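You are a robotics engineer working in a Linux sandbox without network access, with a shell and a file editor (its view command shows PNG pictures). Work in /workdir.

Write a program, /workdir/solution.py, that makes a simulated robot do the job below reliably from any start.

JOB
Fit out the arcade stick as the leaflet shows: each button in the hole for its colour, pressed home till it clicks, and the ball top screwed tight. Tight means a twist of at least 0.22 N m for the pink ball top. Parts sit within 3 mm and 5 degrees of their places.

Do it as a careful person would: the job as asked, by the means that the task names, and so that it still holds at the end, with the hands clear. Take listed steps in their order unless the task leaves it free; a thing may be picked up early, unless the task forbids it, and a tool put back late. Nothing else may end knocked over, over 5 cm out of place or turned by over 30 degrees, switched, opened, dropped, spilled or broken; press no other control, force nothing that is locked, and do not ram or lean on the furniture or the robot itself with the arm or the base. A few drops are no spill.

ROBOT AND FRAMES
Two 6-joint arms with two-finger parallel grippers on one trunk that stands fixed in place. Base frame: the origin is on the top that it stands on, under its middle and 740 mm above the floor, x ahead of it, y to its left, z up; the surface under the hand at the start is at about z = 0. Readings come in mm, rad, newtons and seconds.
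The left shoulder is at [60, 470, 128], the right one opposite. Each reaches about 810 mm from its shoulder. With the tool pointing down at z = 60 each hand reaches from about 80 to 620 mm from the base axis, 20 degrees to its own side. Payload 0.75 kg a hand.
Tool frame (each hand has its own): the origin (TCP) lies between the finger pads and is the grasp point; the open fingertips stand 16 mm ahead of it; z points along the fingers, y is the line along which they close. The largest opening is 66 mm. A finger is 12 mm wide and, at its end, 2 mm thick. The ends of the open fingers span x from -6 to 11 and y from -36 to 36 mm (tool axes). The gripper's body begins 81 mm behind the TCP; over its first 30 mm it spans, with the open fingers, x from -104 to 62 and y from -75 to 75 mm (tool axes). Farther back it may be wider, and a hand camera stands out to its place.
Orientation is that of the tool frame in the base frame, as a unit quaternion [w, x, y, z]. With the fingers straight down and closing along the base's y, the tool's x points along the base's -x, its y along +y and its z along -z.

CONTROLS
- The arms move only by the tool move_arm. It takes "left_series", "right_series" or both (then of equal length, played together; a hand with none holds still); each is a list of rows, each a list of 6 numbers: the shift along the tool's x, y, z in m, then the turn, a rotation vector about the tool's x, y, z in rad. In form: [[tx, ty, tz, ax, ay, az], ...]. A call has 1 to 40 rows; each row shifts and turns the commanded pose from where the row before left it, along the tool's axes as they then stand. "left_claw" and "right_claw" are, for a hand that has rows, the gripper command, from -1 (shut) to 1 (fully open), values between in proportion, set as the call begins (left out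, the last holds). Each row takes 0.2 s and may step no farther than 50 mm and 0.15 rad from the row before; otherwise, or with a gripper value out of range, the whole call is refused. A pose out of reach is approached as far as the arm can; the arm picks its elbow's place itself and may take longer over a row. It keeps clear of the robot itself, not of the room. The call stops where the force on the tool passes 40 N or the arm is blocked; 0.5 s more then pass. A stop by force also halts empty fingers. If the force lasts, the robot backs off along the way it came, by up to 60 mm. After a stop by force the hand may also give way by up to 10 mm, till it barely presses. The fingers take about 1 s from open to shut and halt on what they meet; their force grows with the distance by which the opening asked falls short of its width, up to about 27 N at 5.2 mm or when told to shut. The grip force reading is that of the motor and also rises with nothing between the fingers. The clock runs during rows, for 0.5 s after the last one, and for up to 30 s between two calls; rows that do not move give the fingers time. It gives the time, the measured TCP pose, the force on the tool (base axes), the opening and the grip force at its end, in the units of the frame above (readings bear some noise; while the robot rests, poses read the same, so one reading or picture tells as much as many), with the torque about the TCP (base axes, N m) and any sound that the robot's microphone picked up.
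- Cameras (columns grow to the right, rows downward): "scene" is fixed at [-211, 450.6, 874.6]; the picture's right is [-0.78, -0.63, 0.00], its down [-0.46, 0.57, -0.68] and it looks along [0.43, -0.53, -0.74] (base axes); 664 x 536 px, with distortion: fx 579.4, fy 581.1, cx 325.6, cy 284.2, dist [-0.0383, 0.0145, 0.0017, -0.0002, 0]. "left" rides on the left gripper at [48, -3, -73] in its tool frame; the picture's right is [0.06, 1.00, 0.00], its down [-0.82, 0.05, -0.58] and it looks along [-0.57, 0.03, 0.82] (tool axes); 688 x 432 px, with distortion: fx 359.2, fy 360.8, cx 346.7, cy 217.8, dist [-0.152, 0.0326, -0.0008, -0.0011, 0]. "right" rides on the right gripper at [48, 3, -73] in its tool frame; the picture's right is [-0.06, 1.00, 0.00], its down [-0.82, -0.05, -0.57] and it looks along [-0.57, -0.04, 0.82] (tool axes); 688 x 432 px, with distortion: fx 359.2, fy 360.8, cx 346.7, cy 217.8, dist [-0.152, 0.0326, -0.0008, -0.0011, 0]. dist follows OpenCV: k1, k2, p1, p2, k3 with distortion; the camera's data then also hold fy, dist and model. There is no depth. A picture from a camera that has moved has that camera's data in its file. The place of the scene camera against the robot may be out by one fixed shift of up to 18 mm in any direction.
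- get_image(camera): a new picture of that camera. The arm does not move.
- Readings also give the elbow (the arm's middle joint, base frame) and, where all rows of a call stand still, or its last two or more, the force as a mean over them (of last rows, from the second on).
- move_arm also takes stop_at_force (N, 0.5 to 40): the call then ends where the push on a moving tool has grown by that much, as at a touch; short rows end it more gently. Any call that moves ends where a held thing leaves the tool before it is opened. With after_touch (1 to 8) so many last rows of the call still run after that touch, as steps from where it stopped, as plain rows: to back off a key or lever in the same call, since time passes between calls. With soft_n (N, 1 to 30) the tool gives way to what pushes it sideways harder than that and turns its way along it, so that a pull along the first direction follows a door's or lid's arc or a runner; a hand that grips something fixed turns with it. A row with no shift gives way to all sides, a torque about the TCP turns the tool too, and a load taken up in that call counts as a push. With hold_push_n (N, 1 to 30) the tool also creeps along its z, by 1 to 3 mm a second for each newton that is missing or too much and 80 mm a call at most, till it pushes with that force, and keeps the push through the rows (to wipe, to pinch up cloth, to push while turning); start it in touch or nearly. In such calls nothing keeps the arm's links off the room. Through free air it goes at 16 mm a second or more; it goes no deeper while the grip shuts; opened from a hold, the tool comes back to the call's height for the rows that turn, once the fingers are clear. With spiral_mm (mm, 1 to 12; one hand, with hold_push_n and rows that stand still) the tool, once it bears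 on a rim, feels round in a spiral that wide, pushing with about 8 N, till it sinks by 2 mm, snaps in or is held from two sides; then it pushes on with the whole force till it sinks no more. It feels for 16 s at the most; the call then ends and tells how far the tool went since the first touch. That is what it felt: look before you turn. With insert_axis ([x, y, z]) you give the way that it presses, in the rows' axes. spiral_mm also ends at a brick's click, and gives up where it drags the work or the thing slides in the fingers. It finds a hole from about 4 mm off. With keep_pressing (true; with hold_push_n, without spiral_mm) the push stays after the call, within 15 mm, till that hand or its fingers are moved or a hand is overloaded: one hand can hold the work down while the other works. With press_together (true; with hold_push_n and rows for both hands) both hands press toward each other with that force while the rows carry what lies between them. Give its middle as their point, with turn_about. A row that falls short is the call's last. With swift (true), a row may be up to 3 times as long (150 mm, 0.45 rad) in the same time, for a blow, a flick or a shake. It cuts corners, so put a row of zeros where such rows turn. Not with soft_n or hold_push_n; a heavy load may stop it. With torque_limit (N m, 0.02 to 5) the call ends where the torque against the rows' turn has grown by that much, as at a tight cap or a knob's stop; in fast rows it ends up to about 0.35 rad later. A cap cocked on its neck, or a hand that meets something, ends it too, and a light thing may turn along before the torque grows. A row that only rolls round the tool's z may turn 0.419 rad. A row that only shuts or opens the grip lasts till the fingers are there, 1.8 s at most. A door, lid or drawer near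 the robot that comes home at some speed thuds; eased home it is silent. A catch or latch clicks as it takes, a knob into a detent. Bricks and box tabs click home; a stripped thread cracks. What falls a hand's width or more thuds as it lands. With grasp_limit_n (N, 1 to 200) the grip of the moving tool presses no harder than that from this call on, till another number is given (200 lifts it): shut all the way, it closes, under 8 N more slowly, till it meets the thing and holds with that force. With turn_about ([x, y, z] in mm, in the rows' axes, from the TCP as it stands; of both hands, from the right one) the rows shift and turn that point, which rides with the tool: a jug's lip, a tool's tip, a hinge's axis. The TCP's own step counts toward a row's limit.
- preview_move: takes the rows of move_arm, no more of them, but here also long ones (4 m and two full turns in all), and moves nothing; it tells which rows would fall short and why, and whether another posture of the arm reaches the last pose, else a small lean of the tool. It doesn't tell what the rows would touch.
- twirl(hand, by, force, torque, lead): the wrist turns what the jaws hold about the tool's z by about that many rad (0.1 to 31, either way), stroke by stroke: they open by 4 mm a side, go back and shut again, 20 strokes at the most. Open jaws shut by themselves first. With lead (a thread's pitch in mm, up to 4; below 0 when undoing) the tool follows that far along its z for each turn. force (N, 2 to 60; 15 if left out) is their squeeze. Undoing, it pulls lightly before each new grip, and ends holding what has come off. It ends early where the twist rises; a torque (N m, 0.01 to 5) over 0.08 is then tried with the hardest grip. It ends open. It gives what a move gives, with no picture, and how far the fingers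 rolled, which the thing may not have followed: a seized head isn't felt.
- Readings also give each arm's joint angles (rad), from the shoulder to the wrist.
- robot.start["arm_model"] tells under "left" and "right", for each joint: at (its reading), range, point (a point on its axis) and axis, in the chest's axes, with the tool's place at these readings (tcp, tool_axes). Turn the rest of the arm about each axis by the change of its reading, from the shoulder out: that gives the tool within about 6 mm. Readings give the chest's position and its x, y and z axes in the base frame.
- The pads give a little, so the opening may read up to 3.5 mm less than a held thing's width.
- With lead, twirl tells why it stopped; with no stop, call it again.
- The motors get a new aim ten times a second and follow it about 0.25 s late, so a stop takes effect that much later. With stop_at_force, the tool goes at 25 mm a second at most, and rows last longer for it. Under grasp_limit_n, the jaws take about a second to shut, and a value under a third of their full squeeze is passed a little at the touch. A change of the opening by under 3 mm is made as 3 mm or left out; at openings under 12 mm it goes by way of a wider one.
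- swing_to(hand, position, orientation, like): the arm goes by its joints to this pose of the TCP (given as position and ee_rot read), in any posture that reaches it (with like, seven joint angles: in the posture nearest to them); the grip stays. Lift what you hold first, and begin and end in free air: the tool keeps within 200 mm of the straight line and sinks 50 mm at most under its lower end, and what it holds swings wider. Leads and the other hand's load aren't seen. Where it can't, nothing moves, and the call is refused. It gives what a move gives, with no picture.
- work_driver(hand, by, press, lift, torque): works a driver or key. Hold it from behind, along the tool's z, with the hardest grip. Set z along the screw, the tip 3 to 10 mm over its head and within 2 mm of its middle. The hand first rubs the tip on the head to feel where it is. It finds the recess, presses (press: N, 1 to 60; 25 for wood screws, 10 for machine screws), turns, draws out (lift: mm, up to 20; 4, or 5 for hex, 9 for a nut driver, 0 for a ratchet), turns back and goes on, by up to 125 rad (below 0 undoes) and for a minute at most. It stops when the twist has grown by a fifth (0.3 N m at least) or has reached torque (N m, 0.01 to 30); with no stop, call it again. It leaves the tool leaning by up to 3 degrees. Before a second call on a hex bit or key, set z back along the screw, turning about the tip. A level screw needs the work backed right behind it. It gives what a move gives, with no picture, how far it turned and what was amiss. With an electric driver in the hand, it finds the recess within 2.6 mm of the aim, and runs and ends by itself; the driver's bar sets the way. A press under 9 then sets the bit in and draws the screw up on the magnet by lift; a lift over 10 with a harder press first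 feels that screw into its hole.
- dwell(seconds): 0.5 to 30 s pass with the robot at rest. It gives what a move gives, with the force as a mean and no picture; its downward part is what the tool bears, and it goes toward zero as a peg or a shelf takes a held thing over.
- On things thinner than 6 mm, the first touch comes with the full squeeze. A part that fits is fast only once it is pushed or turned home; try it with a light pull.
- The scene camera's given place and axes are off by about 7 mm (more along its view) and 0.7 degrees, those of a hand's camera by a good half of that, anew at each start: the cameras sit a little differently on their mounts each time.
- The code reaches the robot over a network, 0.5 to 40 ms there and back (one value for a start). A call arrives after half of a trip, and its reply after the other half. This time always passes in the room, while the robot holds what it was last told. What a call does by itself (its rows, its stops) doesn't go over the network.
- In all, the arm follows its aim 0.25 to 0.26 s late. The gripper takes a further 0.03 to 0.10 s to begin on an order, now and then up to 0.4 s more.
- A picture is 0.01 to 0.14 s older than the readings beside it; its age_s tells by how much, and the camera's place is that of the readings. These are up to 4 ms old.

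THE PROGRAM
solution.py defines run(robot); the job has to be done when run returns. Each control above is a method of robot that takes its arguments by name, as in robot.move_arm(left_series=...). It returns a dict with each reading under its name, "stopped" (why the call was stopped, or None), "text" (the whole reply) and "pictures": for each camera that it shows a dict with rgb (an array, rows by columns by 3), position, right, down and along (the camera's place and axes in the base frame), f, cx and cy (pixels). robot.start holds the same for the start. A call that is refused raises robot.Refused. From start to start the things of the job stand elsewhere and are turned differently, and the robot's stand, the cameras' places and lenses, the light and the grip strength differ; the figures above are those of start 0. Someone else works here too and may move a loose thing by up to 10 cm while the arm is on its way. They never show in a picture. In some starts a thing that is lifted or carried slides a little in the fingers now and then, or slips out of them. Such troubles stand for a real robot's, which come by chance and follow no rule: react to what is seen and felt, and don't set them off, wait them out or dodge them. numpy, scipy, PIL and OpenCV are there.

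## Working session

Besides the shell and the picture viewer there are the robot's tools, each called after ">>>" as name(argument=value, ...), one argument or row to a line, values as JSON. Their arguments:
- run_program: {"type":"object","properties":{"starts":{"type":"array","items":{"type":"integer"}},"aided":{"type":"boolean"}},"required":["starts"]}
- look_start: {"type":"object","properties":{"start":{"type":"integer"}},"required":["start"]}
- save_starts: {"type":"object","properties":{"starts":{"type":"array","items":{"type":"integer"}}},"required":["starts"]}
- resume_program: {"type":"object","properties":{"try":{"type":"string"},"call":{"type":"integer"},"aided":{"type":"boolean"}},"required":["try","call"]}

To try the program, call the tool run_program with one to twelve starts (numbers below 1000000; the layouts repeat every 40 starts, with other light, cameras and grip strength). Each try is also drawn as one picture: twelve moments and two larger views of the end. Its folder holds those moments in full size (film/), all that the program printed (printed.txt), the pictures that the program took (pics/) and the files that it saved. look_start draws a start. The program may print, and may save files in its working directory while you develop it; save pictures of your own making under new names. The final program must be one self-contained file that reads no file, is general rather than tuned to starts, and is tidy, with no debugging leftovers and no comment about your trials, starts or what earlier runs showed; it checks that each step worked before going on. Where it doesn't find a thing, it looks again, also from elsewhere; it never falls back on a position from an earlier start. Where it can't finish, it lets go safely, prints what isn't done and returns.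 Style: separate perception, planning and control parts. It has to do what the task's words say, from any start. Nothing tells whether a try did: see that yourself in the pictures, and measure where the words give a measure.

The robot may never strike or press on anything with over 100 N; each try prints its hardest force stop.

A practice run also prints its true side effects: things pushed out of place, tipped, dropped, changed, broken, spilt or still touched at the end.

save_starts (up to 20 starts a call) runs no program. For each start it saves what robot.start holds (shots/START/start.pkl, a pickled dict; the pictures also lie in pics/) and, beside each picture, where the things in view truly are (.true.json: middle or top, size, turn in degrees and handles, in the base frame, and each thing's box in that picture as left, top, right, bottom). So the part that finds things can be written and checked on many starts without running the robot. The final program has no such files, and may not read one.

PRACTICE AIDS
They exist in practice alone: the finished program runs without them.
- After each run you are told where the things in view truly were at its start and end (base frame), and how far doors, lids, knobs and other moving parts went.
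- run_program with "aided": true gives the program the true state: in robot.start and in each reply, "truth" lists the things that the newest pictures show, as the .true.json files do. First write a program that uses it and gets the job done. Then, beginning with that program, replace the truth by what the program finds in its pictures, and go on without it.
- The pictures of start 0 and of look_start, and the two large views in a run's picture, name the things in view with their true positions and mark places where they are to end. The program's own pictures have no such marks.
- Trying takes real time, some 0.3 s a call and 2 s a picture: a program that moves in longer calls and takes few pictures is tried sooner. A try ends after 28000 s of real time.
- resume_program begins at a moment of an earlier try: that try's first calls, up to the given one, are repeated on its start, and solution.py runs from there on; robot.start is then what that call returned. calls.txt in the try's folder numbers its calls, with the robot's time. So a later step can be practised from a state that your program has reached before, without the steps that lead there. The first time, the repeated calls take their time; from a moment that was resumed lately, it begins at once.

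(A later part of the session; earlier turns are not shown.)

```bash
cd /workdir/dev/src; cat i_job.py; cd ..; cat devtools.py e6.py viz.py build.py
```

```text
class Job:
    """The steps of the job, each with its checks."""

    def __init__(self, robot):
        chest = np.array(robot.start["chest position"])
        self.robot = robot
        self.bench = Bench({hand: Chain(robot.start["arm_model"][hand], np.round(chest)) for hand in HANDS})
        self.planner = Planner(self.bench)
        self.arms = {hand: Arm(robot, hand, self.bench.calibration) for hand in HANDS}
        self.blocked = []  # tool axes at which the fingers did not get down beside a part

    # ---- getting about

    def park(self, arm):
        place = np.array([280, 430 * np.sign(arm.chain.shoulder[1]), 230])
        if norm(arm.tool[:3, 3] - place) > 30:
            self._go(arm, pose(pointing_down(0), place), FULL_OPENING)

    def _go(self, arm, target, opening):
        here, held = arm.tool, self.bench.held[arm.hand]
        below = max(20.0, held.foot[2] if held else 0.0)
        height = self.planner.cruising_height(here[:3, 3], target[:3, 3]) + below + 12
        ways = [self.planner.within_reach(arm.hand, shifted(T, (height - T[2, 3]) * UP))
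                for T in (here, target) if T[2, 3] < height - 2]
        arm.move(*ways, target, opening=opening)

    def travel(self, arm, target, opening=None):
        """Go to a pose over the things in the way, once the other arm is clear."""
        for other in self.arms.values():
            if other is not arm and norm((other.tool[:3, 3] - target[:3, 3])[:2]) < 330:
                self.park(other)
        self._go(arm, target, opening)

    # ---- looking

    def get_bearings(self):
        """Find the case, learn each arm's errors from several views of it, and look over the parts."""
        calibration = self.bench.calibration
        for arm in self.arms.values():
            calibration.see_fingers(arm.hand, Picture(self.robot.start["pictures"][arm.hand]), arm.gap, True)
        calibration.put_case([280, 0, 0])
        for arm in (self.arms["right"], self.arms["left"]):
            self.look_for_case(arm)
            for turn, height, lean in ((0.9, 170, -0.15), (-0.9, 150, 0.0)):
                view = self.look_from_above(arm, self.bench.case[:3, 3], turn, height, lean)
                calibration.see_fingers(arm.hand, view.picture, view.gap)
                self.bench.see_case(view)
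                note("cal", calibration.last) #DEV

    def look_from_above(self, arm, point, turn=0.0, height=220.0, lean=0.0):
        yaw = arm.chain.outward(point) + turn
        T = pose(pointing_down(yaw, lean), [*(point - 10 * bearing(yaw))[:2], height])
        self.travel(arm, self.planner.within_reach(arm.hand, T, 0.93), None if self.bench.held[arm.hand] else FULL_OPENING)
        return arm.view()

    def look_for_case(self, arm):
        last = self.bench.case[:3, 3]
        for shift, turn in (((0, 0), 0.0), ((0, -120), 0.4), ((0, 120), -0.4), ((-100, 0), 0.0), ((100, 0), 0.8)):
            if self.bench.find_case(self.look_from_above(arm, last + [*shift, 0], turn)):
                note("case", self.bench.calibration.x[:3], self.bench.calibration.score, self.bench.calibration.last) #DEV
                return
        raise Trouble("the case is not to be seen")

    def find(self, kind, near):
        """The loose parts of a kind. If none is known, the table is searched, first near a point."""
        views = iter(self.planner.viewpoints(near))
        while not any(part.kind is kind for part in self.bench.loose):
            hand, T = next(views, (None, None))
            if hand is None:
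                raise Trouble("no %s is to be seen" % kind.name)
            self.travel(self.arms[hand], T, FULL_OPENING)
            seen = self.bench.see_parts(self.arms[hand].view())
            note("survey", hand, T[:3, 3], seen) #DEV
        return [part for part in self.bench.loose if part.kind is kind]

    def look_at_work(self, arm):
        """Measure the held part and the case in one picture. Returns the part's pose in the case's frame."""
        view = arm.view()
        if not self.bench.see_held(view):
            raise Trouble("the part does not show in the fingers")
        if not self.bench.see_case(view):
            self.look_for_case(arm)
            raise Trouble("the case has moved")
        return inverse(self.bench.case) @ arm.tool @ self.bench.held[arm.hand].pose

    # ---- handling

    def pick(self, arm, part, lean):
        shape, opening = part.kind.shape, opening_for(part.kind.shape)
        for _ in range(3):
            axes = self.planner.tool_axes(arm.hand, shape, part.foot, lean, opening, part, self.blocked)
            if axes is None:
                raise Trouble("the %s is out of reach" % part.kind.name)
            self.travel(arm, shifted(grasp_pose(shape, part.foot, axes), (shape.height / 2 + 16) * UP), opening)
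            view, expected = arm.view(), part
            if self.bench.on_panel(part.foot):
                self.bench.see_case(view)
            self.bench.loose.remove(part)
            seen = [p for p in self.bench.see_parts(view, radius=130) if p.kind is part.kind]
            if not seen:
                raise Trouble("the %s is not where it was" % part.kind.name)
            part = min(seen, key=lambda p: norm(p.foot - expected.foot))
            note("hover", part, "moved", part.foot - expected.foot) #DEV
            if norm((part.foot - expected.foot)[:2]) < 8:
                break
        else:
            raise Trouble("the %s does not stay put" % part.kind.name)
        grasp = grasp_pose(shape, part.foot, axes)
        touches = carry(grasp, FINGERTIP)[2] < part.foot[2] and abs(part.foot[2] - PEG_HEIGHT) > 6
        if touches:
            arm.approach(shifted(grasp, 7 * UP))
        arm.move(grasp, step=10, free=not touches)
        note("down", carry(inverse(grasp), arm.tool[:3, 3])) #DEV
        if not touches and 1.5 < norm(arm.tool[:3, 3] - grasp[:3, 3]) < 5:
            arm.approach(grasp)
            note("again", carry(inverse(grasp), arm.tool[:3, 3])) #DEV
        if norm(arm.tool[:3, 3] - grasp[:3, 3]) > (6 if touches else 3):
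            self.blocked.append(axes)
            raise Trouble("the fingers did not get down beside the %s" % part.kind.name)
        arm.grip(0)
        self.bench.loose.remove(part)
        note("gripped", arm.gap) #DEV
        if not -5.5 < arm.gap - 2 * shape.radius < 1:
            arm.grip(opening)
            raise Trouble("the fingers missed the %s" % part.kind.name)
        self.blocked = []
        self.bench.held[arm.hand] = Part(part.kind, inverse(arm.tool) @ part.pose)
        self.bench.held[arm.hand].pose[1, 3] = 0

    def let_go(self, arm, by):
        """Open the fingers a little and draw them up off the part."""
        held = self.bench.held[arm.hand]
        arm.grip(2 * held.kind.shape.radius + by)
        self.bench.held[arm.hand] = None
        arm.move(self.planner.within_reach(arm.hand, shifted(arm.tool, (held.kind.shape.height / 2 + 10) * UP)), step=12)

    def carry_to(self, arm, seat, lean):
        """Bring the held part over a point of the case. Returns the tool's axes for working there."""
        held, foot = self.bench.held[arm.hand], carry(self.bench.case, seat)
        axes = self.planner.tool_axes(arm.hand, held.kind.shape, foot, lean, 2 * held.kind.shape.radius + 6)
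        if axes is None:
            raise Trouble("the place for the %s is out of reach" % held.kind.name)
        self.travel(arm, placing_pose(held, foot + 14 * UP, axes))
        return axes

    def set_down(self, arm, spot, lean):
        held, seat = self.bench.held[arm.hand], carry(inverse(self.bench.case), spot)
        axes = self.carry_to(arm, seat, lean)
        self.look_at_work(arm)
        target = placing_pose(held, carry(self.bench.case, seat), axes)
        target = shifted(target, max(0.0, PANEL_HEIGHT - carry(target, FINGER_NEAR_TIP)[2]) * UP)
        arm.move(shifted(target, 6 * UP), step=6)
        arm.move(shifted(target, -1.5 * UP), step=4, free=False)
        note("set down", carry(inverse(self.bench.case) @ arm.tool, held.foot) - seat) #DEV
        self.bench.loose.append(Part(held.kind, pose(None, [*carry(arm.tool, held.foot)[:2], PANEL_HEIGHT])))
        self.let_go(arm, 14)

    def line_up(self, arm, seat, axes, tolerance=0.35):
        """Bring the held part upright to just over a point of the case."""
        held = self.bench.held[arm.hand]
        for attempt in range(7):
            T = self.look_at_work(arm)
            error, tilt = T[:3, 3] - seat - 3 * UP, angle_between(T[:3, 2], UP)
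            note("line up", error, "tilt %.1f" % np.degrees(tilt), "in hand", held.foot, np.degrees(held.pose[:2, 2]), "q %.2f" % held.quality, self.bench.calibration.last) #DEV
            if norm(error[:2]) < tolerance + 0.05 * attempt and abs(error[2]) < 1.5 and tilt < 0.035:
                return
            target = placing_pose(held, carry(self.bench.case, seat + 3 * UP), axes)
            arm.approach(target)
            if norm((arm.tool[:3, 3] - target[:3, 3])[:2]) > 0.6:
                note("  missed by", arm.tool[:3, 3] - target[:3, 3]) #DEV
                arm.approach(target)

    def sink(self, arm, seat, depth):
        """Lower the held part straight down, softly, to a depth under a point. Returns how deep it got."""
        foot = carry(inverse(self.bench.case) @ arm.tool, self.bench.held[arm.hand].foot)
        arm.move(shifted(arm.tool, (seat[2] - depth - foot[2]) * UP), step=3, free=False)
        T = self.look_at_work(arm)
        held = self.bench.held[arm.hand] #DEV
        note("sunk", T[:3, 3] - seat, "tilt %.1f" % np.degrees(angle_between(T[:3, 2], UP)), "in hand", held.foot, np.degrees(held.pose[:2, 2]), "q %.2f" % held.quality, self.bench.calibration.last) #DEV
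        return seat[2] - T[2, 3]

    def enter(self, arm, seat, axes, depth):
        """Line the held part up and lower it into or onto its seat, trying beside the aim if it catches."""
        for aside in ((0, 0), (0, 0), (0.7, 0), (-0.7, 0), (0, 0.7), (0, -0.7)):
            self.line_up(arm, seat + [*aside, 0], axes)
            if self.sink(arm, seat, depth) > 0.45 * depth:
                return
            arm.move(shifted(arm.tool, 7 * UP), step=4)
        raise Trouble("the %s does not go in" % self.bench.held[arm.hand].kind.name)

    def press(self, arm, hole, kind):
        """Press a button that sits in its hole with the shut fingertips till it clicks."""
        top = carry(self.bench.case, HOLE_PLACES[hole] + (kind.shape.height - BUTTON_DEPTH) * UP)
        axes = arm.tool[:3, :3]
        touching = pose(axes, top - axes @ FINGERTIP)
        arm.grip(0)
        arm.move(shifted(touching, 5 * UP), step=5, free=False)
        note("over button", arm.tool[:3, 3] - touching[:3, 3]) #DEV
        clicks = arm.clicks
        for beyond in (10, 17, 24, 31):
            arm.shove(touching, beyond)
            note("press", beyond, arm.tool[:3, 3] - touching[:3, 3], arm.force, arm.clicks - clicks) #DEV
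            if arm.clicks > clicks:
                break
        arm.move(shifted(touching, 15 * UP), step=10)
        return arm.clicks > clicks

    def put_button(self, arm, hole, lean):
        kind, clicks = self.bench.held[arm.hand].kind, arm.clicks
        self.enter(arm, HOLE_PLACES[hole], self.carry_to(arm, HOLE_PLACES[hole], lean), 9.0)
        self.let_go(arm, 5)
        self.bench.seated[hole] = kind
        if arm.clicks == clicks and not self.press(arm, hole, kind):
            print("The %s in hole %d did not click." % (kind.name, hole))

    def put_on_shaft(self, arm, lean):
        kind, seat = self.bench.held[arm.hand].kind, seat_of(None)
        axes = self.carry_to(arm, seat, lean)
        if kind is SHAFT_SLEEVE:
            self.enter(arm, seat, axes, 7.0)
            self.sink(arm, SHAFT + 24 * UP, 8.0)
            self.sink(arm, SHAFT, -2.0)
            self.let_go(arm, 12)
        elif kind is DUST_WASHER:
            self.enter(arm, SHAFT + SLEEVE.height * UP, axes, 8.0)
            self.sink(arm, SHAFT, -6.0)
            self.let_go(arm, 10)
        else:
            self.line_up(arm, seat, axes)
            self.sink(arm, seat, 5.0)
            for _ in range(3):
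                reply = arm.take(self.robot.twirl(hand=arm.hand, by=31, force=15, torque=0.3, lead=1.0))
                note("twirl", extra(reply), carry(inverse(self.bench.case), arm.tool[:3, 3]) - seat) #DEV
                if "twist" in reply["text"]:
                    break
            arm.lose_track()
            self.let_go(arm, 16)
        self.bench.stack.append(kind)

    # ---- the job

    def fit(self, kind, hole):
        """Fetch a part of a kind, by way of the other hand if need be, and put it in its place."""
        for _ in range(6):
            try:
                route = self.planner.route(self.find(kind, np.array([200, -380 if kind.shape is LARGE_BUTTON else 250, 0])), hole)
                if route is None:
                    raise Trouble("the %s is out of reach" % kind.name)
                part, hand, lean, spot = route.part, route.hand, route.lean, route.spot
                note("ROUTE", kind.name, hole, hand, np.degrees(lean), spot) #DEV
                arm = self.arms[hand]
                self.pick(arm, part, lean)
                if spot is not None:
                    self.set_down(arm, spot, lean)
                    continue
                if hole is None:
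                    self.put_on_shaft(arm, lean)
                else:
                    self.put_button(arm, hole, lean)
                return True
            except Trouble as trouble:
                print("Trying again:", trouble)
                if any(self.bench.held.values()):
                    raise
        return False


import pickle, time, sys, traceback
np.set_printoptions(precision=2, suppress=True, linewidth=200)
LOG=dict(calls=[],views=[]); JOB=[None]
class Rec:
    """logs calls"""
    def __init__(s,robot): s.r=robot; s.start=robot.start; s.Refused=robot.Refused; s.last=robot.start
    def __getattr__(s,name):
        def f(**k):
            r=getattr(s.r,name)(**k); LOG['calls'].append((name,k,{a:b for a,b in r.items() if a!='pictures'}))
            if 'clock' in r: s.last=r
            if name=='move_arm' and (r['stopped'] or 'heard' in r['text']): note('   <<',extra(r))
            return r
        return f
def extra(r):
    return ' | '.join(l for l in r['text'].split('\n') if not l.startswith(('left_','right_','chest','clock','left joints','right joints')))
def note(*a):
    print('[%d %.0fs]'%(len(LOG['calls']),JOB[0].robot.last['clock'] if JOB[0] else 0),*a)
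_view=Arm.view
def view(self):
    v=_view(self); b=JOB[0].bench; cal=b.calibration; h=b.held[self.hand]
    LOG['views'].append(dict(call=len(LOG['calls']),hand=self.hand,q=v.q,gap=v.gap,f=v.picture.focal,c=v.picture.centre,dist=v.picture.dist,x=cal.x.copy(),P=cal.covariance.copy(),
        seated={k:n.name for k,n in b.seated.items()},stack=[k.name for k in b.stack],loose=[(p.kind.name,p.pose.copy()) for p in b.loose],held=h and (h.kind.name,h.pose.copy())))
    return v
Arm.view=view
def truth(J,name='',cam='scene'):
    r=J.robot.get_image(camera=cam)
    for t in r.get('truth',[]):
        if name in t['name']: print('   truth',t['name'],t['centre'],'in case',carry(inverse(J.bench.case),t['centre']),t['foot_top_z'],'tilt',t['tilt'],'yaw',t['yaw'])
def start_job(robot):
    JOB[0]=Job(Rec(robot)); LOG['model']=robot.start['arm_model']; return JOB[0]
def save_log(): pickle.dump(LOG,open('log.pkl','wb'))
def run(robot):
    J=start_job(robot); B=J.bench; a=J.arms['right']; rng=np.random.default_rng(1)
    try:
        cal=B.calibration
        for arm in J.arms.values(): cal.see_fingers(arm.hand, Picture(robot.start["pictures"][arm.hand]), arm.gap, True)
        cal.put_case([280,0,0]); J.look_for_case(a)
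        for turn,height,lean in ((0.9,170,-0.15),(-0.9,150,0.0)):
            v=J.look_from_above(a,B.case[:3,3],turn,height,lean); cal.see_fingers('right',v.picture,v.gap); B.see_case(v)
        def state(seat):
            T=J.look_at_work(a); Rt=(inverse(B.case)@a.tool)[:3,:3]; ex=unit(Rt[:,0]*[1,1,0]); M=np.array([ex,np.cross(ex,UP),UP])
            return M@(T[:3,3]-seat),np.degrees(M@T[:3,2])[:2],M
        def fetch(kind,hole):
            part=J.find(kind,np.array([200,-380,0]))[0]; J.pick(a,part,0); axes=J.carry_to(a,HOLE_PLACES[hole],0); state(HOLE_PLACES[hole])
            a.approach(placing_pose(B.held['right'],carry(B.case,HOLE_PLACES[hole]+6*UP),axes)); return axes,state(HOLE_PLACES[hole])[2]
        seat=HOLE_PLACES[5]; axes,M=fetch(GREEN,5); h=B.held['right']
        for i in range(36):
            off=M.T@np.r_[rng.normal(0,0.7,2),0]
            a.approach(placing_pose(h,carry(B.case,seat+off+2*UP),axes)); e0,t0,_=state(seat); f0=h.foot.copy()
            enc=lambda: M@(carry(inverse(B.case)@a.tool,f0)-seat)
            a.move(shifted(a.tool,(-4.5-e0[2])*UP),step=2,free=False); n1=enc(); F=a.force; e1,t1,_=state(seat)
            print('T',i,len(LOG['calls']),'aim',(M@off)[:2],'hover',e0,t0.round(1),'| enc',n1,'Fz',F[2],'| seen',e1,t1.round(1),'inhand',h.foot,'q%.2f'%h.quality)
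            a.move(shifted(a.tool,(5-e1[2])*UP),step=4); state(seat)
        for hole,kind,off in ((5,GREEN,(1.2,0)),(4,YELLOW,(-1.2,0)),(6,BLUE,(0,1.2)),(3,RED,(2,0)),(7,YELLOW,(0,-2)),(8,BLUE,(-2,0))):
            seat=HOLE_PLACES[hole]
            if hole!=5: axes,M=fetch(kind,hole)
            h=B.held['right']; a.approach(placing_pose(h,carry(B.case,seat+M.T@np.r_[off,0]+2*UP),axes)); e0,t0,_=state(seat)
            a.move(shifted(a.tool,(-2-e0[2])*UP),step=2,free=False); e1,t1,_=state(seat)
            J.let_go(a,5); a.view(); print('R',hole,len(LOG['calls']),'hover',e0,t0,'down',e1,t1); 
            for t in J.robot.get_image(camera='right')['truth']:
                if kind.name.split()[0] in t['name'] and t['centre'][2]>40 and norm((carry(inverse(B.case),t['centre'])-seat)[:2])<25: print('    truth',t['foot_top_z'],'tilt',t['tilt'])
            B.seated[hole]=kind
    except Exception: traceback.print_exc(file=sys.stdout)
    finally: save_log()
import sys,pickle,glob; sys.path.insert(0,'/workdir/dev')
from core import *
from sheet import sheet
np.set_printoptions(precision=2,suppress=True,linewidth=190)
K={k.name:k for k in KINDS}
class Run:
    def __init__(s,run):
        s.dir=glob.glob('/workdir/runs/%s*'%run)[0]; s.L=pickle.load(open(s.dir+'/log.pkl','rb')); s.calls=s.L['calls']
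        s.chains={h:Chain(s.L['model'][h],np.array([0,0,128.])) for h in HANDS}; s.views={v['call']:v for v in s.L['views']}
        files=[f for f in sorted(glob.glob(s.dir+'/pics/*.png'),key=lambda f:int(f.split('/')[-1].split('_')[0])) if '/000_' not in f]
        shots=[n for n,c in enumerate(s.calls,1) if c[0]=='get_image']; s.file=dict(zip(shots[::-1],files[::-1]))
    def rgb(s,n): return cv2.imread(s.file[n])[...,::-1].copy()
    def at(s,n):
        """bench and view as they were just before picture n was used"""
        v=s.views[n]; b=Bench(s.chains); b.calibration.x=v['x'].copy(); b.calibration.covariance=v['P'].copy()
        b.seated={k:K[m] for k,m in v['seated'].items()}; b.stack=[K[m] for m in v['stack']]; b.loose=[Part(K[m],T.copy()) for m,T in v['loose']]
        if v['held']: b.held[v['hand']]=Part(K[v['held'][0]],v['held'][1].copy())
        pic=Picture(dict(rgb=s.rgb(n),f=v['f'][0],fy=v['f'][1],cx=v['c'][0],cy=v['c'][1],dist=v['dist'],right=[1,0,0],down=[0,1,0],along=[0,0,1],position=[0,0,0]))
        return b,View(v['hand'],v['q'],v['gap'],pic)
    def show(s,ns,cols=3,crop=(0,688,0,432,0.7)):
        sheet([cv2.resize(s.rgb(n)[crop[2]:crop[3],crop[0]:crop[1],::-1],None,fx=crop[4],fy=crop[4],interpolation=cv2.INTER_CUBIC if crop[4]>=1 else cv2.INTER_AREA) for n in ns],cols,'/workdir/dev/a.png',[str(n) for n in ns])
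def crop(pic,px,marks,size=480,gamma=1.0,pad=12):
    c=(px.max(0)+px.min(0))/2; half=(px.max(0)-px.min(0)).max()/2+pad; s=size/2/half
    M=np.array([[s,0,size/2-s*c[0]],[0,s,size/2-s*c[1]]]); im=cv2.warpAffine(pic.rgb[...,::-1].copy(),M,(size,size),flags=cv2.INTER_CUBIC)
    im=(255*(im/255.)**gamma).astype(np.uint8)
    for pts,col in marks:
        for q in pts: cv2.circle(im,tuple(((M[:,:2]@q+M[:,2])*16).round().astype(int).tolist()),22,col,-1,cv2.LINE_AA,4)
    return im
def overlay(pic,shape,T,hidden=None,reach=2,**k):
    px=pic.project(carry(T,contour(shape,inverse(T)[:3,3])[0])); m=[(px,(0,255,255))]
    if hidden is not None: m.append((part_edges(pic,shape,hidden,T,reach).pixels,(255,0,255)))
    return crop(pic,px,m,**k)
if __name__=='__main__':
    a=sys.argv; Run(a[1]).show(list(eval(a[2])),int(a[3]) if len(a)>3 else 3,*([eval(a[4])] if len(a)>4 else []))
import sys, glob, re
def core(dev=True):
    fs=sorted(glob.glob('/workdir/dev/src/*.py')); T={f.split('/')[-1][0]:open(f).read() for f in fs}
    s=T.pop('a').replace('#KIT\n',T.pop('b'))+''.join(T[k] for k in sorted(T))
    if not dev: s=''.join(l for l in s.splitlines(True) if '#DEV' not in l)
    return s
if __name__=='__main__':
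    a=sys.argv[1:]
    open('/workdir/dev/core.py','w').write(core())
    if a==['final']: s=core(False).rstrip()+'\n'
    else: s=core()+open('/workdir/dev/devtools.py').read()+''.join(open(f).read() for f in a)
    compile(s,'solution.py','exec'); open('/workdir/solution.py','w').write(s)
```

View /workdir/start0/pics/000_scene.png

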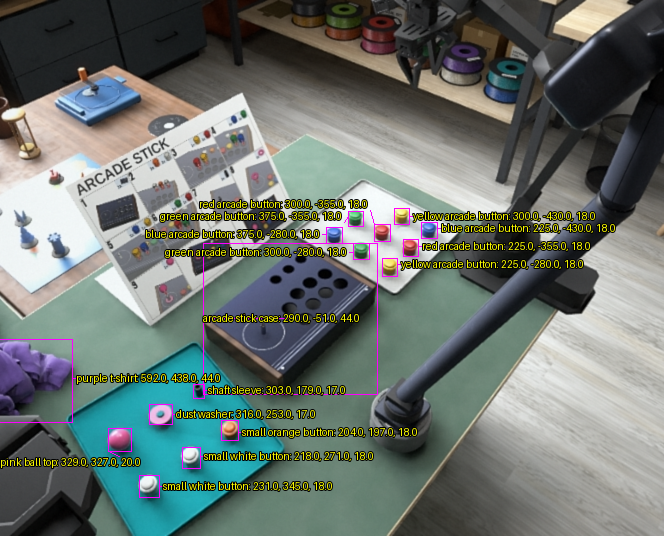

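```bash
cd /workdir; grep -E "^T |^R |truth" runs/016_start0/printed.txt | cut -c1-230; ls runs/016_start0; cat shots/0/*000_scene*.true.json 2>/dev/null | head -c 2500; ls shots | head -50
```

```text
T 0 20 aim [0.24 0.58] hover [-0.35  1.01  1.73] [0.3 0.1] | enc [-0.32  0.43 -1.57] Fz 9.5 | seen [-0.05  0.73 -0.84] [-0.8  0. ] inhand [ 3.03 -0.17 30.11] q0.91
T 1 26 aim [ 0.23 -0.91] hover [-0.06 -0.15  3.06] [ 0.3 -0.2] | enc [-0.12 -0.42 -1.85] Fz 9.4 | seen [ 0.04 -0.11 -1.17] [-0.7 -0.1] inhand [ 2.96 -0.18 30.1 ] q0.92
T 2 32 aim [0.63 0.31] hover [-0.17 -0.44  2.64] [0.1 0. ] | enc [-0.09 -0.42 -2.08] Fz 12.8 | seen [ 0.28 -0.18 -1.13] [-1.  0.] inhand [ 3.02 -0.13 29.97] q0.91
T 3 38 aim [-0.38  0.41] hover [-1.53  0.49  2.98] [0.1 0.1] | enc [-1.53 -0.38 -1.18] Fz 14.2 | seen [-0.52  0.33 -0.27] [-1.2  0.1] inhand [ 3.06 -0.15 29.9 ] q0.91
T 4 44 aim [0.26 0.21] hover [-0.63  0.16  3.14] [0.1 0.1] | enc [ 0.19  0.2  -1.81] Fz 10.5 | seen [ 0.02  0.21 -1.32] [-0.6 -0.1] inhand [ 2.65 -0.11 30.14] q0.91
T 5 50 aim [0.02 0.38] hover [-0.19  0.35  2.14] [-0.1  0. ] | enc [ 0.01  0.1  -1.73] Fz 13.7 | seen [-0.46  0.29 -1.62] [ 0.9 -0.4] inhand [ 1.83 -0.05 30.33] q0.90
T 6 56 aim [-0.52 -0.11] hover [-1.41 -0.72  1.72] [ 0.1 -0.1] | enc [-0.65 -0.2  -1.51] Fz 14.3 | seen [-1.02 -0.29 -1.38] [ 1.1 -0.3] inhand [ 1.16 -0.08 30.49] q0.89
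T 7 62 aim [-0.34  0.42] hover [-1.64  1.35  3.  ] [ 0.  -0.2] | enc [-1.52  1.23 -0.46] Fz 15.8 | seen [-2.12  1.47 -0.19] [ 0.9 -0.2] inhand [ 0.79 -0.18 30.45] q0.92
T 8 68 aim [ 0.03 -0.2 ] hover [-1.27  0.19  1.42] [ 0.1 -0.1] | enc [-1.15  0.09 -0.92] Fz 12.4 | seen [-1.27  0.5  -1.19] [ 0.6 -0.8] inhand [ 0.63  0.08 30.51] q0.92
T 9 74 aim [-0.55 -0.18] hover [-0.85  0.46  2.5 ] [0.1 0.1] | enc [ 0.33 -0.45 -2.19] Fz 13.7 | seen [-1.2   0.35 -1.72] [ 3.4 -0.4] inhand [-0.46  0.08 30.18] q0.82
T 10 80 aim [ 0.01 -0.19] hover [-0.23  0.13  1.6 ] [-0.2 -0.4] | enc [ 1.18 -0.21 -4.46] Fz 1.7 | seen [-0.14  0.06 -3.76] [ 2.2 -0.3] inhand [-1.77 -0.03 29.97] q0.89
T 11 86 aim [0.91 0.7 ] hover [1.65 0.47 0.74] [-0.4  0.3] | enc [ 1.7   0.05 -3.7 ] Fz 2.9 | seen [ 0.58  0.2  -4.15] [1.2 0.5] inhand [-1.71 -0.04 29.99] q0.82
T 12 92 aim [-1.9  -1.32] hover [-2.22 -2.26  2.75] [ 0.  -0.2] | enc [-2.31 -2.24  0.55] Fz 16.0 | seen [-2.78 -2.32  0.21] [0.2 0.2] inhand [-0.98  0.13 29.77] q0.81
T 13 98 aim [-0.12 -0.3 ] hover [-0.2  -1.08  1.82] [ 0.1 -0.1] | enc [-0.33 -0.85 -0.94] Fz 10.8 | seen [-0.96 -0.46 -1.34] [1.1 0.2] inhand [-1.5   0.08 30.05] q0.86
T 14 104 aim [0.15 0.15] hover [-0.46 -0.08  3.54] [0.  0.4] | enc [ 0.56  0.04 -1.24] Fz 12.2 | seen [-0.58  0.03 -1.82] [1.2 0.5] inhand [-1.53 -0.04 30.02] q0.85
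T 15 110 aim [ 1.48 -0.78] hover [ 0.49 -0.58  1.55] [-0.   0.4] | enc [ 0.43 -0.22 -1.5 ] Fz 10.7 | seen [-0.38 -0.06 -2.05] [1.1 0.7] inhand [-1.58 -0.15 29.97] q0.82
T 16 116 aim [-0.26  1.43] hover [-0.26  1.24  2.22] [-0.3  0.1] | enc [ 0.85  0.01 -1.61] Fz 9.2 | seen [-0.35  0.18 -2.  ] [1.  0.4] inhand [-1.72 -0.16 30.02] q0.83
T 17 122 aim [0.45 0.46] hover [-0.2   0.46  2.66] [-0.2  0. ] | enc [ 0.23  0.1  -0.91] Fz 12.3 | seen [-0.13  0.34 -1.11] [-0.1 -0.3] inhand [-1.01  0.18 29.58] q0.81
T 18 128 aim [-0.36 -1.15] hover [-0.42 -1.55  2.98] [0.1 0.2] | enc [-0.4  -1.6  -0.07] Fz 14.8 | seen [-0.66 -1.4   0.14] [0.1 0.4] inhand [-0.9   0.23 29.44] q0.83
T 19 134 aim [0.12 0.08] hover [0.04 0.08 2.93] [ 0.2 -0.2] | enc [ 0.77  0.12 -1.95] Fz 15.1 | seen [-0.3   0.17 -2.28] [2.  0.2] inhand [-1.83  0.2  29.78] q0.82
T 20 140 aim [-0.86 -0.48] hover [-1.28 -0.3   2.06] [-0.   0.1] | enc [-0.64 -0.71  0.14] Fz 16.1 | seen [-1.24 -0.33  0.84] [0.2 0.2] inhand [-0.59  0.64 28.3 ] q0.77
T 21 146 aim [-0.05 -0.66] hover [-0.39  0.02  1.5 ] [ 0.4 -1.8] | enc [-0.4   0.09  0.67] Fz 16.6 | seen [-0.73 -0.13  0.75] [ 0.3 -0.9] inhand [-0.66  0.96 28.29] q0.76
T 22 152 aim [-0.07  0.07] hover [-1.34  0.2   2.5 ] [-0.1  0.4] | enc [-0.86 -0.34  0.36] Fz 17.8 | seen [-2.8   0.22 -0.24] [ 3.9 -0.1] inhand [-2.31  0.83 28.69] q0.88
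T 23 158 aim [ 0.02 -0.35] hover [-0.37  0.14  1.63] [0.8 1. ] | enc [ 0.49  0.03 -3.67] Fz 2.8 | seen [ 0.04  0.2  -3.84] [0.5 0.8] inhand [-3.61  0.56 29.13] q0.91
T 24 164 aim [0.42 0.62] hover [ 0.39 -0.02  1.77] [-0.3 -0.8] | enc [ 1.06 -0.1  -4.95] Fz 2.4 | seen [ 0.59  0.25 -4.64] [-0.3 -0.9] inhand [-3.54  0.76 29.1 ] q0.92
T 25 170 aim [ 0.22 -0.57] hover [-0.06 -0.55  1.57] [-0.8 -0.3] | enc [-0.18 -0.44 -1.08] Fz 8.9 | seen [-0.62 -0.4  -1.13] [-0.5 -0.2] inhand [-3.59  0.63 29.08] q0.91
T 26 176 aim [ 0.51 -0.35] hover [-0.69 -0.71  1.93] [-0.1  0.4] | enc [ 0.54  0.02 -2.04] Fz 8.7 | seen [-0.04 -0.09 -2.03] [-0.2  0.5] inhand [-3.66  0.56 29.14] q0.92
T 27 182 aim [ 0.62 -0.75] hover [ 1.16 -0.57  1.77] [-0.3 -0. ] | enc [ 1.45  0.02 -4.4 ] Fz 2.2 | seen [ 0.65  0.11 -4.48] [-0.2  0. ] inhand [-3.66  0.62 29.12] q0.94
T 28 188 aim [ 0.64 -0.01] hover [ 0.63 -0.3   2.69] [-0.1 -0.5] | enc [ 0.49 -0.24 -2.1 ] Fz 7.1 | seen [ 0.02  0.11 -1.98] [-0.3 -0.2] inhand [-3.84  0.65 29.02] q0.92
T 29 194 aim [-0.87 -0.22] hover [-1.29 -0.19  2.04] [-0.3  0.1] | enc [ 0.18 -0.18 -1.44] Fz 12.5 | seen [-5.51 -0.48 -2.77] [12.   2.2] inhand [-9.2  -0.07 28.82] q0.99
T 30 200 aim [0.04 0.19] hover [4.28 3.07 2.94] [-9.4 -8.8] | enc [ 4.01  3.48 -1.6 ] Fz 15.6 | seen [ 5.4   3.36 -0.9 ] [-14.9  -8.2] inhand [-4.08  2.68 29.03] q0.95
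T 31 206 aim [-0.69 -0.78] hover [-6.64  1.13  1.8 ] [12.7 -0.7] | enc [-4.38 -0.09 -1.99] Fz 12.0 | seen [-1.76 -1.93 -3.58] [4.5 5.4] inhand [-6.04  0.58 30.46] q0.97
T 32 212 aim [ 0.14 -0.33] hover [ 0.6  -1.87  0.73] [-4.   1.7] | enc [ 0.9  -1.67 -4.5 ] Fz 1.4 | seen [ 0.69 -1.54 -4.57] [-4.3  2. ] inhand [-5.2  -0.67 32.15] q0.81
T 33 218 aim [0.16 0.53] hover [-0.25  0.67  3.26] [ 2.6 -1.1] | enc [ 0.63 -0.14 -4.16] Fz 4.1 | seen [-0.02  0.25 -3.97] [ 3.  -1.1] inhand [-4.93 -0.24 30.37] q0.99
T 34 224 aim [-1.15  0.18] hover [-1.57  1.12  1.91] [-0.2 -0.5] | enc [-1.18  1.13 -2.03] Fz 12.1 | seen [-1.58  1.25 -2.41] [-0.  -0.3] inhand [-4.86 -0.19 30.38] q0.99
T 35 230 aim [ 0.86 -0.21] hover [ 0.21 -0.48  2.6 ] [-0.2  0.1] | enc [ 0.55 -0.08 -3.95] Fz 6.0 | seen [ 0.39 -0.59 -5.58] [-2.8  1.6] inhand [-5.31 -0.76 32.16] q0.79
R 5 239 hover [0.38 0.54 4.16] [ 3.24 -0.59] down [-0.07  0.83 -2.28] [ 3.35 -0.59]
    truth [38.0, 86.0] tilt 30
calls.txt
film
film.png
log.pkl
pics
printed.txt
solution.py
0
1
10
11
12
13
14
15
16
17
18
19
2
20
21
22
23
24
25
26
27
28
29
3
30
31
32
33
34
35
36
37
38
39
4
5
6
7
8
9
```

```bash
cd /workdir; cat dev/e2.py dev/e2b.py dev/e3.py; for r in 008 009 010 011 012; do for d in runs/${r}_*; do echo "== $d"; grep -c . $d/printed.txt; grep -iE "spiral|sank|felt|heard" $d/printed.txt | head -12 | cut -c1-300; done; done
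```

```text
def run(robot):
    S=robot.start; ch={h:Chain(S['arm_model'][h],np.array([0,0,128.])) for h in HANDS}; cal=Calibration(ch); R=Rec(robot); rng=np.random.default_rng(0); out=[]
    try:
      for h,sg in (('right',-1),('left',1)):
        a=Arm(R,h,cal); c=a.chain
        for P in ([250,sg*380,140],[300,sg*150,140],[280,sg*40,140],[290,-sg*20,140]):
            yaw=c.outward(P); E=[]
            for i in range(12):
                size=[20,20,20,3,3,1.5,20,8,8,3,1.5,1.5][i]
                if size==20: T=pose(pointing_down(yaw+rng.uniform(-.1,.1),rng.uniform(0,.05)),P+rng.uniform(-15,15,3))
                else: T=shifted(T,unit(rng.normal(size=3))*size)
                a.move(T); e=rot([0,0,-yaw])@(a.tool[:3,3]-T[:3,3]); E.append(norm(e)); out.append((size,e))
            print(h,P,np.round(E,1),a.friction.x[:,0]*1000,a.friction.x[:,1])
        a.move(pose(pointing_down(0),[290,sg*330,250]))
    finally: pickle.dump((Arm.trace,out,S['arm_model']),open('log.pkl','wb'))
def run(robot):
    S=robot.start; ch={h:Chain(S['arm_model'][h],np.array([0,0,128.])) for h in HANDS}; cal=Calibration(ch); R=Rec(robot)
    a=Arm(R,'right',cal); c=a.chain
    def show(t): T=c.forward(a.q); print(t,T[:3,3],rotvec(pointing_down(0).T@T[:3,:3])*1000)
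    a.send([[0,0.01,0,0,0,0.05]]); show('begin')
    for i in range(3): a.send([[0,0.000149,0,0,0,0]]*40); show('y +5.96 or +4')
    for i in range(2): a.send([[0,0.00051,0,0,0,0]]*40); show('y +20.4 or +20 or 40')
    for i in range(2): a.send([[0,0,0,0,0,0.00149]]*40); show('roll 59.6 or 60 or 40')
    for i in range(2): a.send([[0,0,0,0,0,0.000249]]*40); show('roll 9.96 or 8 or 0')
def run(robot):
    E=Ex(robot,('right','left')); cal=E.cal
    def up(h,z): a=E.arm[h]; E.go(h,shifted(a.tool,[0,0,z-a.tool[2,3]]))
    def side(h,p,tag,yaws=(0,)):
        a=E.arm[h]
        for lean,dy,d in ((0,0,45),(0.35,0.5,50),(0.7,0,52)):
            R=pointing_down(a.chain.outward(p)+dy,lean); E.go(h,pose(R,p-R@[0,0,d]+[0,0,40]),opening=66); E.go(h,pose(R,p-R@[0,0,d])); E.look(h,tag,tag=='shaft')
    try:
        h='right'; a=E.arm[h]; side(h,E.part('green',1),'big'); up(h,200)
        h='left'; a=E.arm[h]
        side(h,carry(cal.case(),SHAFT+[0,0,30]),'shaft'); up(h,170)
        for n in ('sleeve','washer','ball','orange'): side(h,E.part(n),n); up(h,130)
        S=carry(cal.case(),SHAFT)
        for n,tipz,x,spot,open_ in (('sleeve',14,3,[-50,45],30),('washer',13,3,[-100,55],55),('ball',12,0,[-45,-50],55),('small white',19,3,[-110,-55],45)):
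            p=E.part(n); R=pointing_down(a.chain.outward(p)); at=lambda z: pose(R,np.r_[p[:2],z+16]-R@[x,0,0]); foot={'washer':16}.get(n,4)
            E.go(h,at(130),opening=open_); E.go(h,at(tipz+30),'hover',2); E.look(h,n+' hover',False); E.go(h,at(tipz),'down',2,1.0,step=12); E.look(h,n+' down',False)
            a.grip(0); E.state(h,'gripped'); E.look(h,n+' gripped',False); E.go(h,at(130)); E.state(h,'lifted'); E.truth(n)
            R=pointing_down(a.chain.outward(S)); E.go(h,pose(R,S+[0,0,36+6+16+tipz-foot]-R@[x,0,0]),'shaft',2); E.look(h,n+' over shaft',False)
            p=carry(cal.case(),[*spot,0]); R=pointing_down(a.chain.outward(p)); rest=54+max(tipz-foot,0)
            E.go(h,at(115)); E.go(h,at(rest+8),'above',2); E.go(h,at(rest-1.5),'set',step=4,free=False); E.state(h,'set'); E.look(h,n+' set',False)
            a.grip(open_); E.go(h,at(rest+30),step=10); E.look(h,n+' on panel',False); E.truth(n)
            if n=='washer':
                E.go(h,at(rest-2),'touch',step=4,free=False); E.state(h,'touch'); a.grip(0); E.state(h,'pinch'); E.look(h,n+' pinch',False); E.go(h,at(rest+30),step=10); E.state(h,'lifted'); E.look(h,n+' lifted',False); E.truth(n)
                E.go(h,at(rest-1.5),step=4,free=False); a.grip(open_); E.go(h,at(rest+30),step=10); E.truth(n)
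            up(h,160)
    finally: E.save()
== runs/008_start3
86
go press [-1.3  0.1  5. ] rot 1.0 F [-0.3 -2.1 -0.4] stopped in row 5 (right hand): the force on the tool changed by as much as was asked; the commanded pose now lies on the row's line, as far along as the tool got heard: snap | stopped in row 5 (right hand): the force on the tool changed by as much
touch tcp(case) [-14.77  -4.21  24.04] gap 0.0 gf 25.7 F [-0.3 -2.1 -0.4] Tq [0.13, -0.07, 0.01] t 36.9 stopped in row 5 (right hand): the force on the tool changed by as much as was asked; the commanded pose now lies on the row's line, as far along as the tool got heard: snap | stopped in row 5 (ri
spiral tcp(case) [101.64   0.18  29.68] gap 31.6 gf 33.2 F [0.3 0.3 6.7] Tq [0.13, -0.2, 0.03] t 124.4 None the right tool went since the first touch: [-2.3, -3.7, -1.0]
== runs/009_start3
27
== runs/010_start3
26
== runs/011_start3
10
== runs/012_start3
8
== runs/012_start5
8
```

```bash
cd /workdir; cat runs/014_start0/printed.txt | cut -c1-220 | head -120
```

```text
[2 5s] case [284.94 -55.44  -1.57] 0.49858778715133667 (279, 279)
[4 9s] cal (341, 346)
[6 14s] cal (295, 295)
[9 23s] case [272.35 -58.43  -1.64] 0.6321702003479004 (490, 490)
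[11 27s] cal (324, 324)
[14 35s] cal (137, 138)
[16 37s] survey left [170. 260. 210.] [dust washer [309.4 244.3  17.2] q1.00, shaft sleeve [294.  175.5   1.6] q0.96, small orange button [195.7 194.5   3.5] q0.91]
[18 38s] survey left [300. 260. 210.] [dust washer [309.2 244.4  17.1] q1.00, shaft sleeve [293.8 175.7   1.4] q0.96, small orange button [195.7 194.3   3.7] q0.89]
[20 40s] survey left [170. 400. 210.] [dust washer [308.8 243.7  17.5] q1.00, shaft sleeve [293.6 175.4   1.5] q0.96, small orange button [195.5 194.2   3.4] q0.93]
[22 42s] survey left [300. 400. 210.] [dust washer [309.5 244.8  16.9] q1.00, shaft sleeve [294.  175.9   1.5] q0.96, small orange button [195.9 194.9   3.4] q0.90]
[24 44s] survey left [170.  70. 210.] [dust washer [308.3 244.7  16.8] q1.00, shaft sleeve [292.9 175.2   1.7] q0.97, small orange button [194.7 194.6   3.2] q0.89]
[26 46s] survey left [400. 260. 210.] [dust washer [308.5 245.1  16.8] q1.00, shaft sleeve [293.1 175.8   1.4] q0.97, small orange button [194.9 194.4   3.6] q0.90]
[28 48s] survey left [300.  70. 210.] [shaft sleeve [292.  175.    1.4] q0.92, small white button [209.1 266.5   4.6] q0.90, small orange button [194.  193.6   3.9] q0.89, dust washer [307.2 245.2  17. ] q0.89]
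[28 48s] ROUTE small white button 0 left 20.0 None
Trying again: the small white button is not where it was
[33 59s] survey left [170. 260. 210.] []
[35 64s] survey left [300. 260. 210.] []
[37 66s] survey left [170. 400. 210.] []
[39 71s] survey left [300. 400. 210.] []
[41 78s] survey left [170.  70. 210.] []
[43 82s] survey left [400. 260. 210.] []
[45 86s] survey left [300.  70. 210.] [small orange button [195.6 191.7   4.6] q0.97]
[47 90s] survey left [400. 400. 210.] [dust washer [309.6 245.5  17.6] q1.00, small orange button [196.5 193.5   4.3] q0.97, shaft sleeve [294.6 174.3   2.4] q0.88]
[49 92s] survey left [170. 530. 210.] [dust washer [308.8 245.9  16.5] q1.00, shaft sleeve [294.  174.5   2. ] q0.99]
[51 95s] survey left [300. 530. 210.] []
[54 100s] survey right [170. -70. 210.] []
[57 104s] survey right [300. -70. 210.] [green button [ 295.6 -285.9    2.4] q0.98, yellow button [ 220.1 -285.5    3.1] q0.95, shaft sleeve [299.4 176.6   1.2] q0.93]
[59 106s] survey left [400. 530. 210.] []
[62 110s] survey right [ 170. -260.  210.] [blue button [ 371.6 -283.8    2.7] q0.99, red button [ 295.8 -359.     2.7] q0.97, green button [ 371.6 -359.4    2.4] q0.95, green button [ 295.2 -283.5    3.8] q0.94, yellow 
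[64 113s] survey right [ 300. -260.  210.] [red button [ 294.8 -360.     3.4] q0.96, yellow button [ 294.7 -436.     1.8] q0.91, blue button [ 369.9 -284.9    3.1] q0.91, green button [ 369.8 -360.2    3. ] q0.89, green 
[66 116s] survey right [ 400. -260.  210.] [blue button [ 369.5 -285.     4.3] q0.89, green button [ 368.9 -360.2    3.4] q0.87]
[68 119s] survey right [ 170. -400.  210.] [yellow button [ 293.4 -433.8    4.2] q0.96, red button [ 294.  -358.9    3.2] q0.96, blue button [ 370.5 -283.6    1.5] q0.96, blue button [ 219.2 -433.7    2.8] q0.95, green b
[70 123s] survey right [ 300. -400.  210.] [yellow button [ 293.3 -434.1    3.8] q0.97, red button [ 293.5 -359.1    3.1] q0.96, green button [ 293.4 -283.8    1.9] q0.90, green button [ 367.9 -359.3    3.1] q0.89]
[72 126s] survey right [ 400. -400.  210.] [green button [ 367.9 -359.9    3.3] q0.93, blue button [ 368.  -284.3    2. ] q0.90]
[74 129s] survey right [ 170. -530.  210.] [yellow button [ 291.4 -433.5    3.5] q0.98, yellow button [ 218.1 -281.     0.5] q0.98, blue button [ 211.  -439.5    3.5] q0.82, red button [ 212.1 -366.9    4.4] q0.76, small
[76 132s] survey right [ 300. -530.  210.] [red button [ 292.4 -357.5    0.5] q0.90, yellow button [ 292.1 -433.5    2.2] q0.88, green button [ 292.5 -282.     0.7] q0.88]
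[78 135s] survey right [ 400. -530.  210.] [blue button [ 367.3 -283.3    1.5] q0.94, green button [ 367.  -358.2    0.4] q0.87]
Trying again: no small white button is to be seen
[80 136s] survey left [170. 260. 210.] []
[82 138s] survey left [300. 260. 210.] []
[84 139s] survey left [170. 400. 210.] []
[87 143s] survey left [300. 400. 210.] []
[91 147s] survey left [170.  70. 210.] []
[96 157s] survey left [400. 260. 210.] []
[99 161s] survey left [300.  70. 210.] []
[102 164s] survey left [400. 400. 210.] []
[104 167s]    << stops so far: 1, the hardest at 40 N | stopped in row 4 (left hand): the force on the tool passed its limit at 40 N (the readings are from after the stop); the commanded pose is now the measured one
Trying again: the left arm was stopped: stopped in row 4 (left hand): the force on the tool passed its limit at 40 N (the readings are from after the stop); the commanded pose is now the measured one
[105 173s]    << stops so far: 2, the hardest at 40 N | stopped in row 7 (left hand): the arm was blocked (hand on something outside); the commanded pose is now the measured one
Trying again: the left arm was stopped: stopped in row 7 (left hand): the arm was blocked (hand on something outside); the commanded pose is now the measured one
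[107 179s] survey left [170. 260. 210.] [dust washer [307.1 245.4  16.3] q1.00, ball top [323.6 319.4   2.8] q1.00, small orange button [194.  191.9   5.9] q0.96, small white button [223.1 338.1   6.8] q0.89, shaft sleev
[107 179s] ROUTE small white button 0 left 20.0 None
[109 184s] hover small white button [225.1 339.4   5.3] q0.99 moved [ 1.91  1.31 -1.53]
[110 186s] down [ 0.7  -1.57 -0.29]
[111 188s] again [ 0.19 -2.32  0.8 ]
[112 189s] gripped 25.9
[114 196s] line up [11.71  3.71 18.14] tilt 1.8 in hand [ 9.39  0.05 30.08] [-19.03  -0.17] q 1.00 (152, 152)
[115 199s]   missed by [ 5.2   1.41 -4.04]
[117 201s] line up [-3.56  1.43 -3.29] tilt 8.5 in hand [11.47  1.18 28.1 ] [-25.74  -3.12] q 0.92 (129, 133)
[118 204s]   missed by [-1.29  1.83 -3.55]
[120 206s] line up [-1.54 -2.53 -4.02] tilt 10.6 in hand [14.    0.95 26.92] [-34.5   -2.52] q 0.82 (129, 130)
[121 209s]   missed by [-3.31  0.57 -2.97]
[123 211s] line up [-0.92 -0.6  -3.64] tilt 1.0 in hand [14.26  0.84 26.75] [-34.9   -2.33] q 0.82 (125, 127)
[124 214s]   missed by [-1.44  1.79 -3.61]
[126 216s] line up [ 0.97 -0.83 -4.07] tilt 0.3 in hand [14.07  0.96 26.97] [-34.85  -2.54] q 0.85 (126, 128)
[127 219s]   missed by [-1.39 -0.33  0.37]
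[129 221s] line up [-0.92 -0.2  -1.64] tilt 0.3 in hand [14.17  0.79 27.18] [-35.25  -2.24] q 0.87 (134, 145)
[130 224s]   missed by [-0.5  -0.56  1.28]
[132 226s] line up [-0.53 -0.45 -1.57] tilt 0.2 in hand [14.13  0.83 27.18] [-35.17  -2.29] q 0.87 (137, 145)
[133 229s]   missed by [0.62 0.19 1.57]
[136 233s] sunk [ 5.68  5.12 -9.19] tilt 2.1 in hand [10.91  2.59 32.59] [-34.44  -4.14] q 0.79 (122, 129)
[140 240s] over button [-0.47 -1.11  4.64]
[141 242s]    << heard: snap | stops so far: 2, the hardest at 40 N
[141 242s] press 10 [-0.66 -0.88  3.55] [-1.1  0.  16.7] 1
[142 243s] ROUTE small orange button 1 right 0.0 None
Trying again: the small orange button is not where it was
[144 247s] ROUTE small orange button 1 left 0.0 [330.04   2.46  54.  ]
[146 253s] hover small orange button [196.  192.1   5.5] q0.94 moved [ 1.97  0.13 -0.39]
[147 256s] down [-0.23  1.99 -0.56]
[148 258s] again [ 1.08 -1.79  0.86]
[149 259s] gripped 25.8
[153 268s] set down [ 1.28 -1.6   0.32]
[155 271s] ROUTE small orange button 1 right 0.0 None
[158 281s] hover small orange button [335.5   4.8  54.4] q0.94 moved [7.36 3.79 0.43]
[160 284s] hover small orange button [334.8   4.3  54.8] q0.96 moved [-0.72 -0.52  0.33]
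[161 287s] down [ 2.55 -3.87 -0.  ]
[162 289s] again [ 1.37 -0.96  2.53]
Trying again: the fingers did not get down beside the small orange button
[162 289s] ROUTE small orange button 1 right 0.0 None
[164 293s] hover small orange button [335.1   4.6  54.2] q0.98 moved [ 0.3   0.33 -0.54]
[165 296s] down [ 0.93 -1.53  2.88]
[166 298s] again [ 0.54 -1.84  1.46]
[167 298s] gripped 25.9
[169 303s] line up [ 0.65  0.57 11.34] tilt 1.0 in hand [ 2.39 -0.19 30.32] [0.13 0.44] q 0.97 (130, 134)
[170 305s]   missed by [-0.46  0.78  1.09]
[172 307s] line up [-0.03  0.8   0.35] tilt 0.1 in hand [ 2.43 -0.11 30.32] [0.06 0.25] q 0.97 (114, 122)
[173 310s]   missed by [-0.72  0.28 -0.87]
[175 312s] line up [-1.44  0.66  1.63] tilt 0.3 in hand [ 2.45 -0.17 30.26] [0.05 0.43] q 0.95 (114, 123)
[176 314s]   missed by [-0.91 -0.89 -0.63]
[178 316s] line up [ 0.01  0.14 -1.02] tilt 0.4 in hand [ 2.4  -0.13 30.41] [0.06 0.3 ] q 0.97 (107, 118)
[180 318s] sunk [-0.68  0.58 -0.96] tilt 0.2 in hand [ 2.45 -0.12 30.34] [0.01 0.3 ] q 0.95 (107, 115)
[182 319s] line up [ 0.38 -0.17  0.04] tilt 0.4 in hand [ 2.4  -0.14 30.33] [0.11 0.32] q 0.97 (109, 118)
[183 322s]   missed by [0.43 0.44 1.86]
[185 324s] line up [ 0.16  0.08 -1.33] tilt 0.4 in hand [ 2.37 -0.13 30.43] [0.12 0.28] q 0.95 (105, 118)
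[187 326s] sunk [-1.23  1.01 -8.68] tilt 2.3 in hand [ 1.07 -0.41 31.2 ] [2.45 1.06] q 0.93 (96, 105)
[191 331s] over button [0.42 1.31 6.44]
[192 333s] press 10 [-0.21  1.    0.78] [ 0.5  0.6 12.6] 0
[193 334s]    << heard: snap | stops so far: 2, the hardest at 40 N
[193 334s] press 17 [-0.52  0.4  -0.31] [ 1.1  2.6 21.3] 1
[194 335s] ROUTE small white button 2 left 0.0 [335.56   6.09  54.  ]
[196 340s] hover small white button [213.2 267.7   6.1] q0.88 moved [3.77 2.55 0.98]
[197 342s] down [ 0.62 -0.36  1.64]
[198 344s] again [-0.36 -0.68 -0.49]
[199 345s] gripped 25.9
[204 358s] set down [-0.63  2.92  1.32]
[206 361s] ROUTE small white button 2 right 0.0 None
[209 370s] hover small white button [338.    6.2  54.6] q0.86 moved [-0.31 -0.39  0.64]
[210 373s] down [-0.45  0.19  0.88]
[211 374s] gripped 25.8
[213 378s] line up [-0.07  0.56 14.26] tilt 0.6 in hand [ 4.65 -0.24 30.63] [-0.33  0.58] q 0.92 (125, 129)
```

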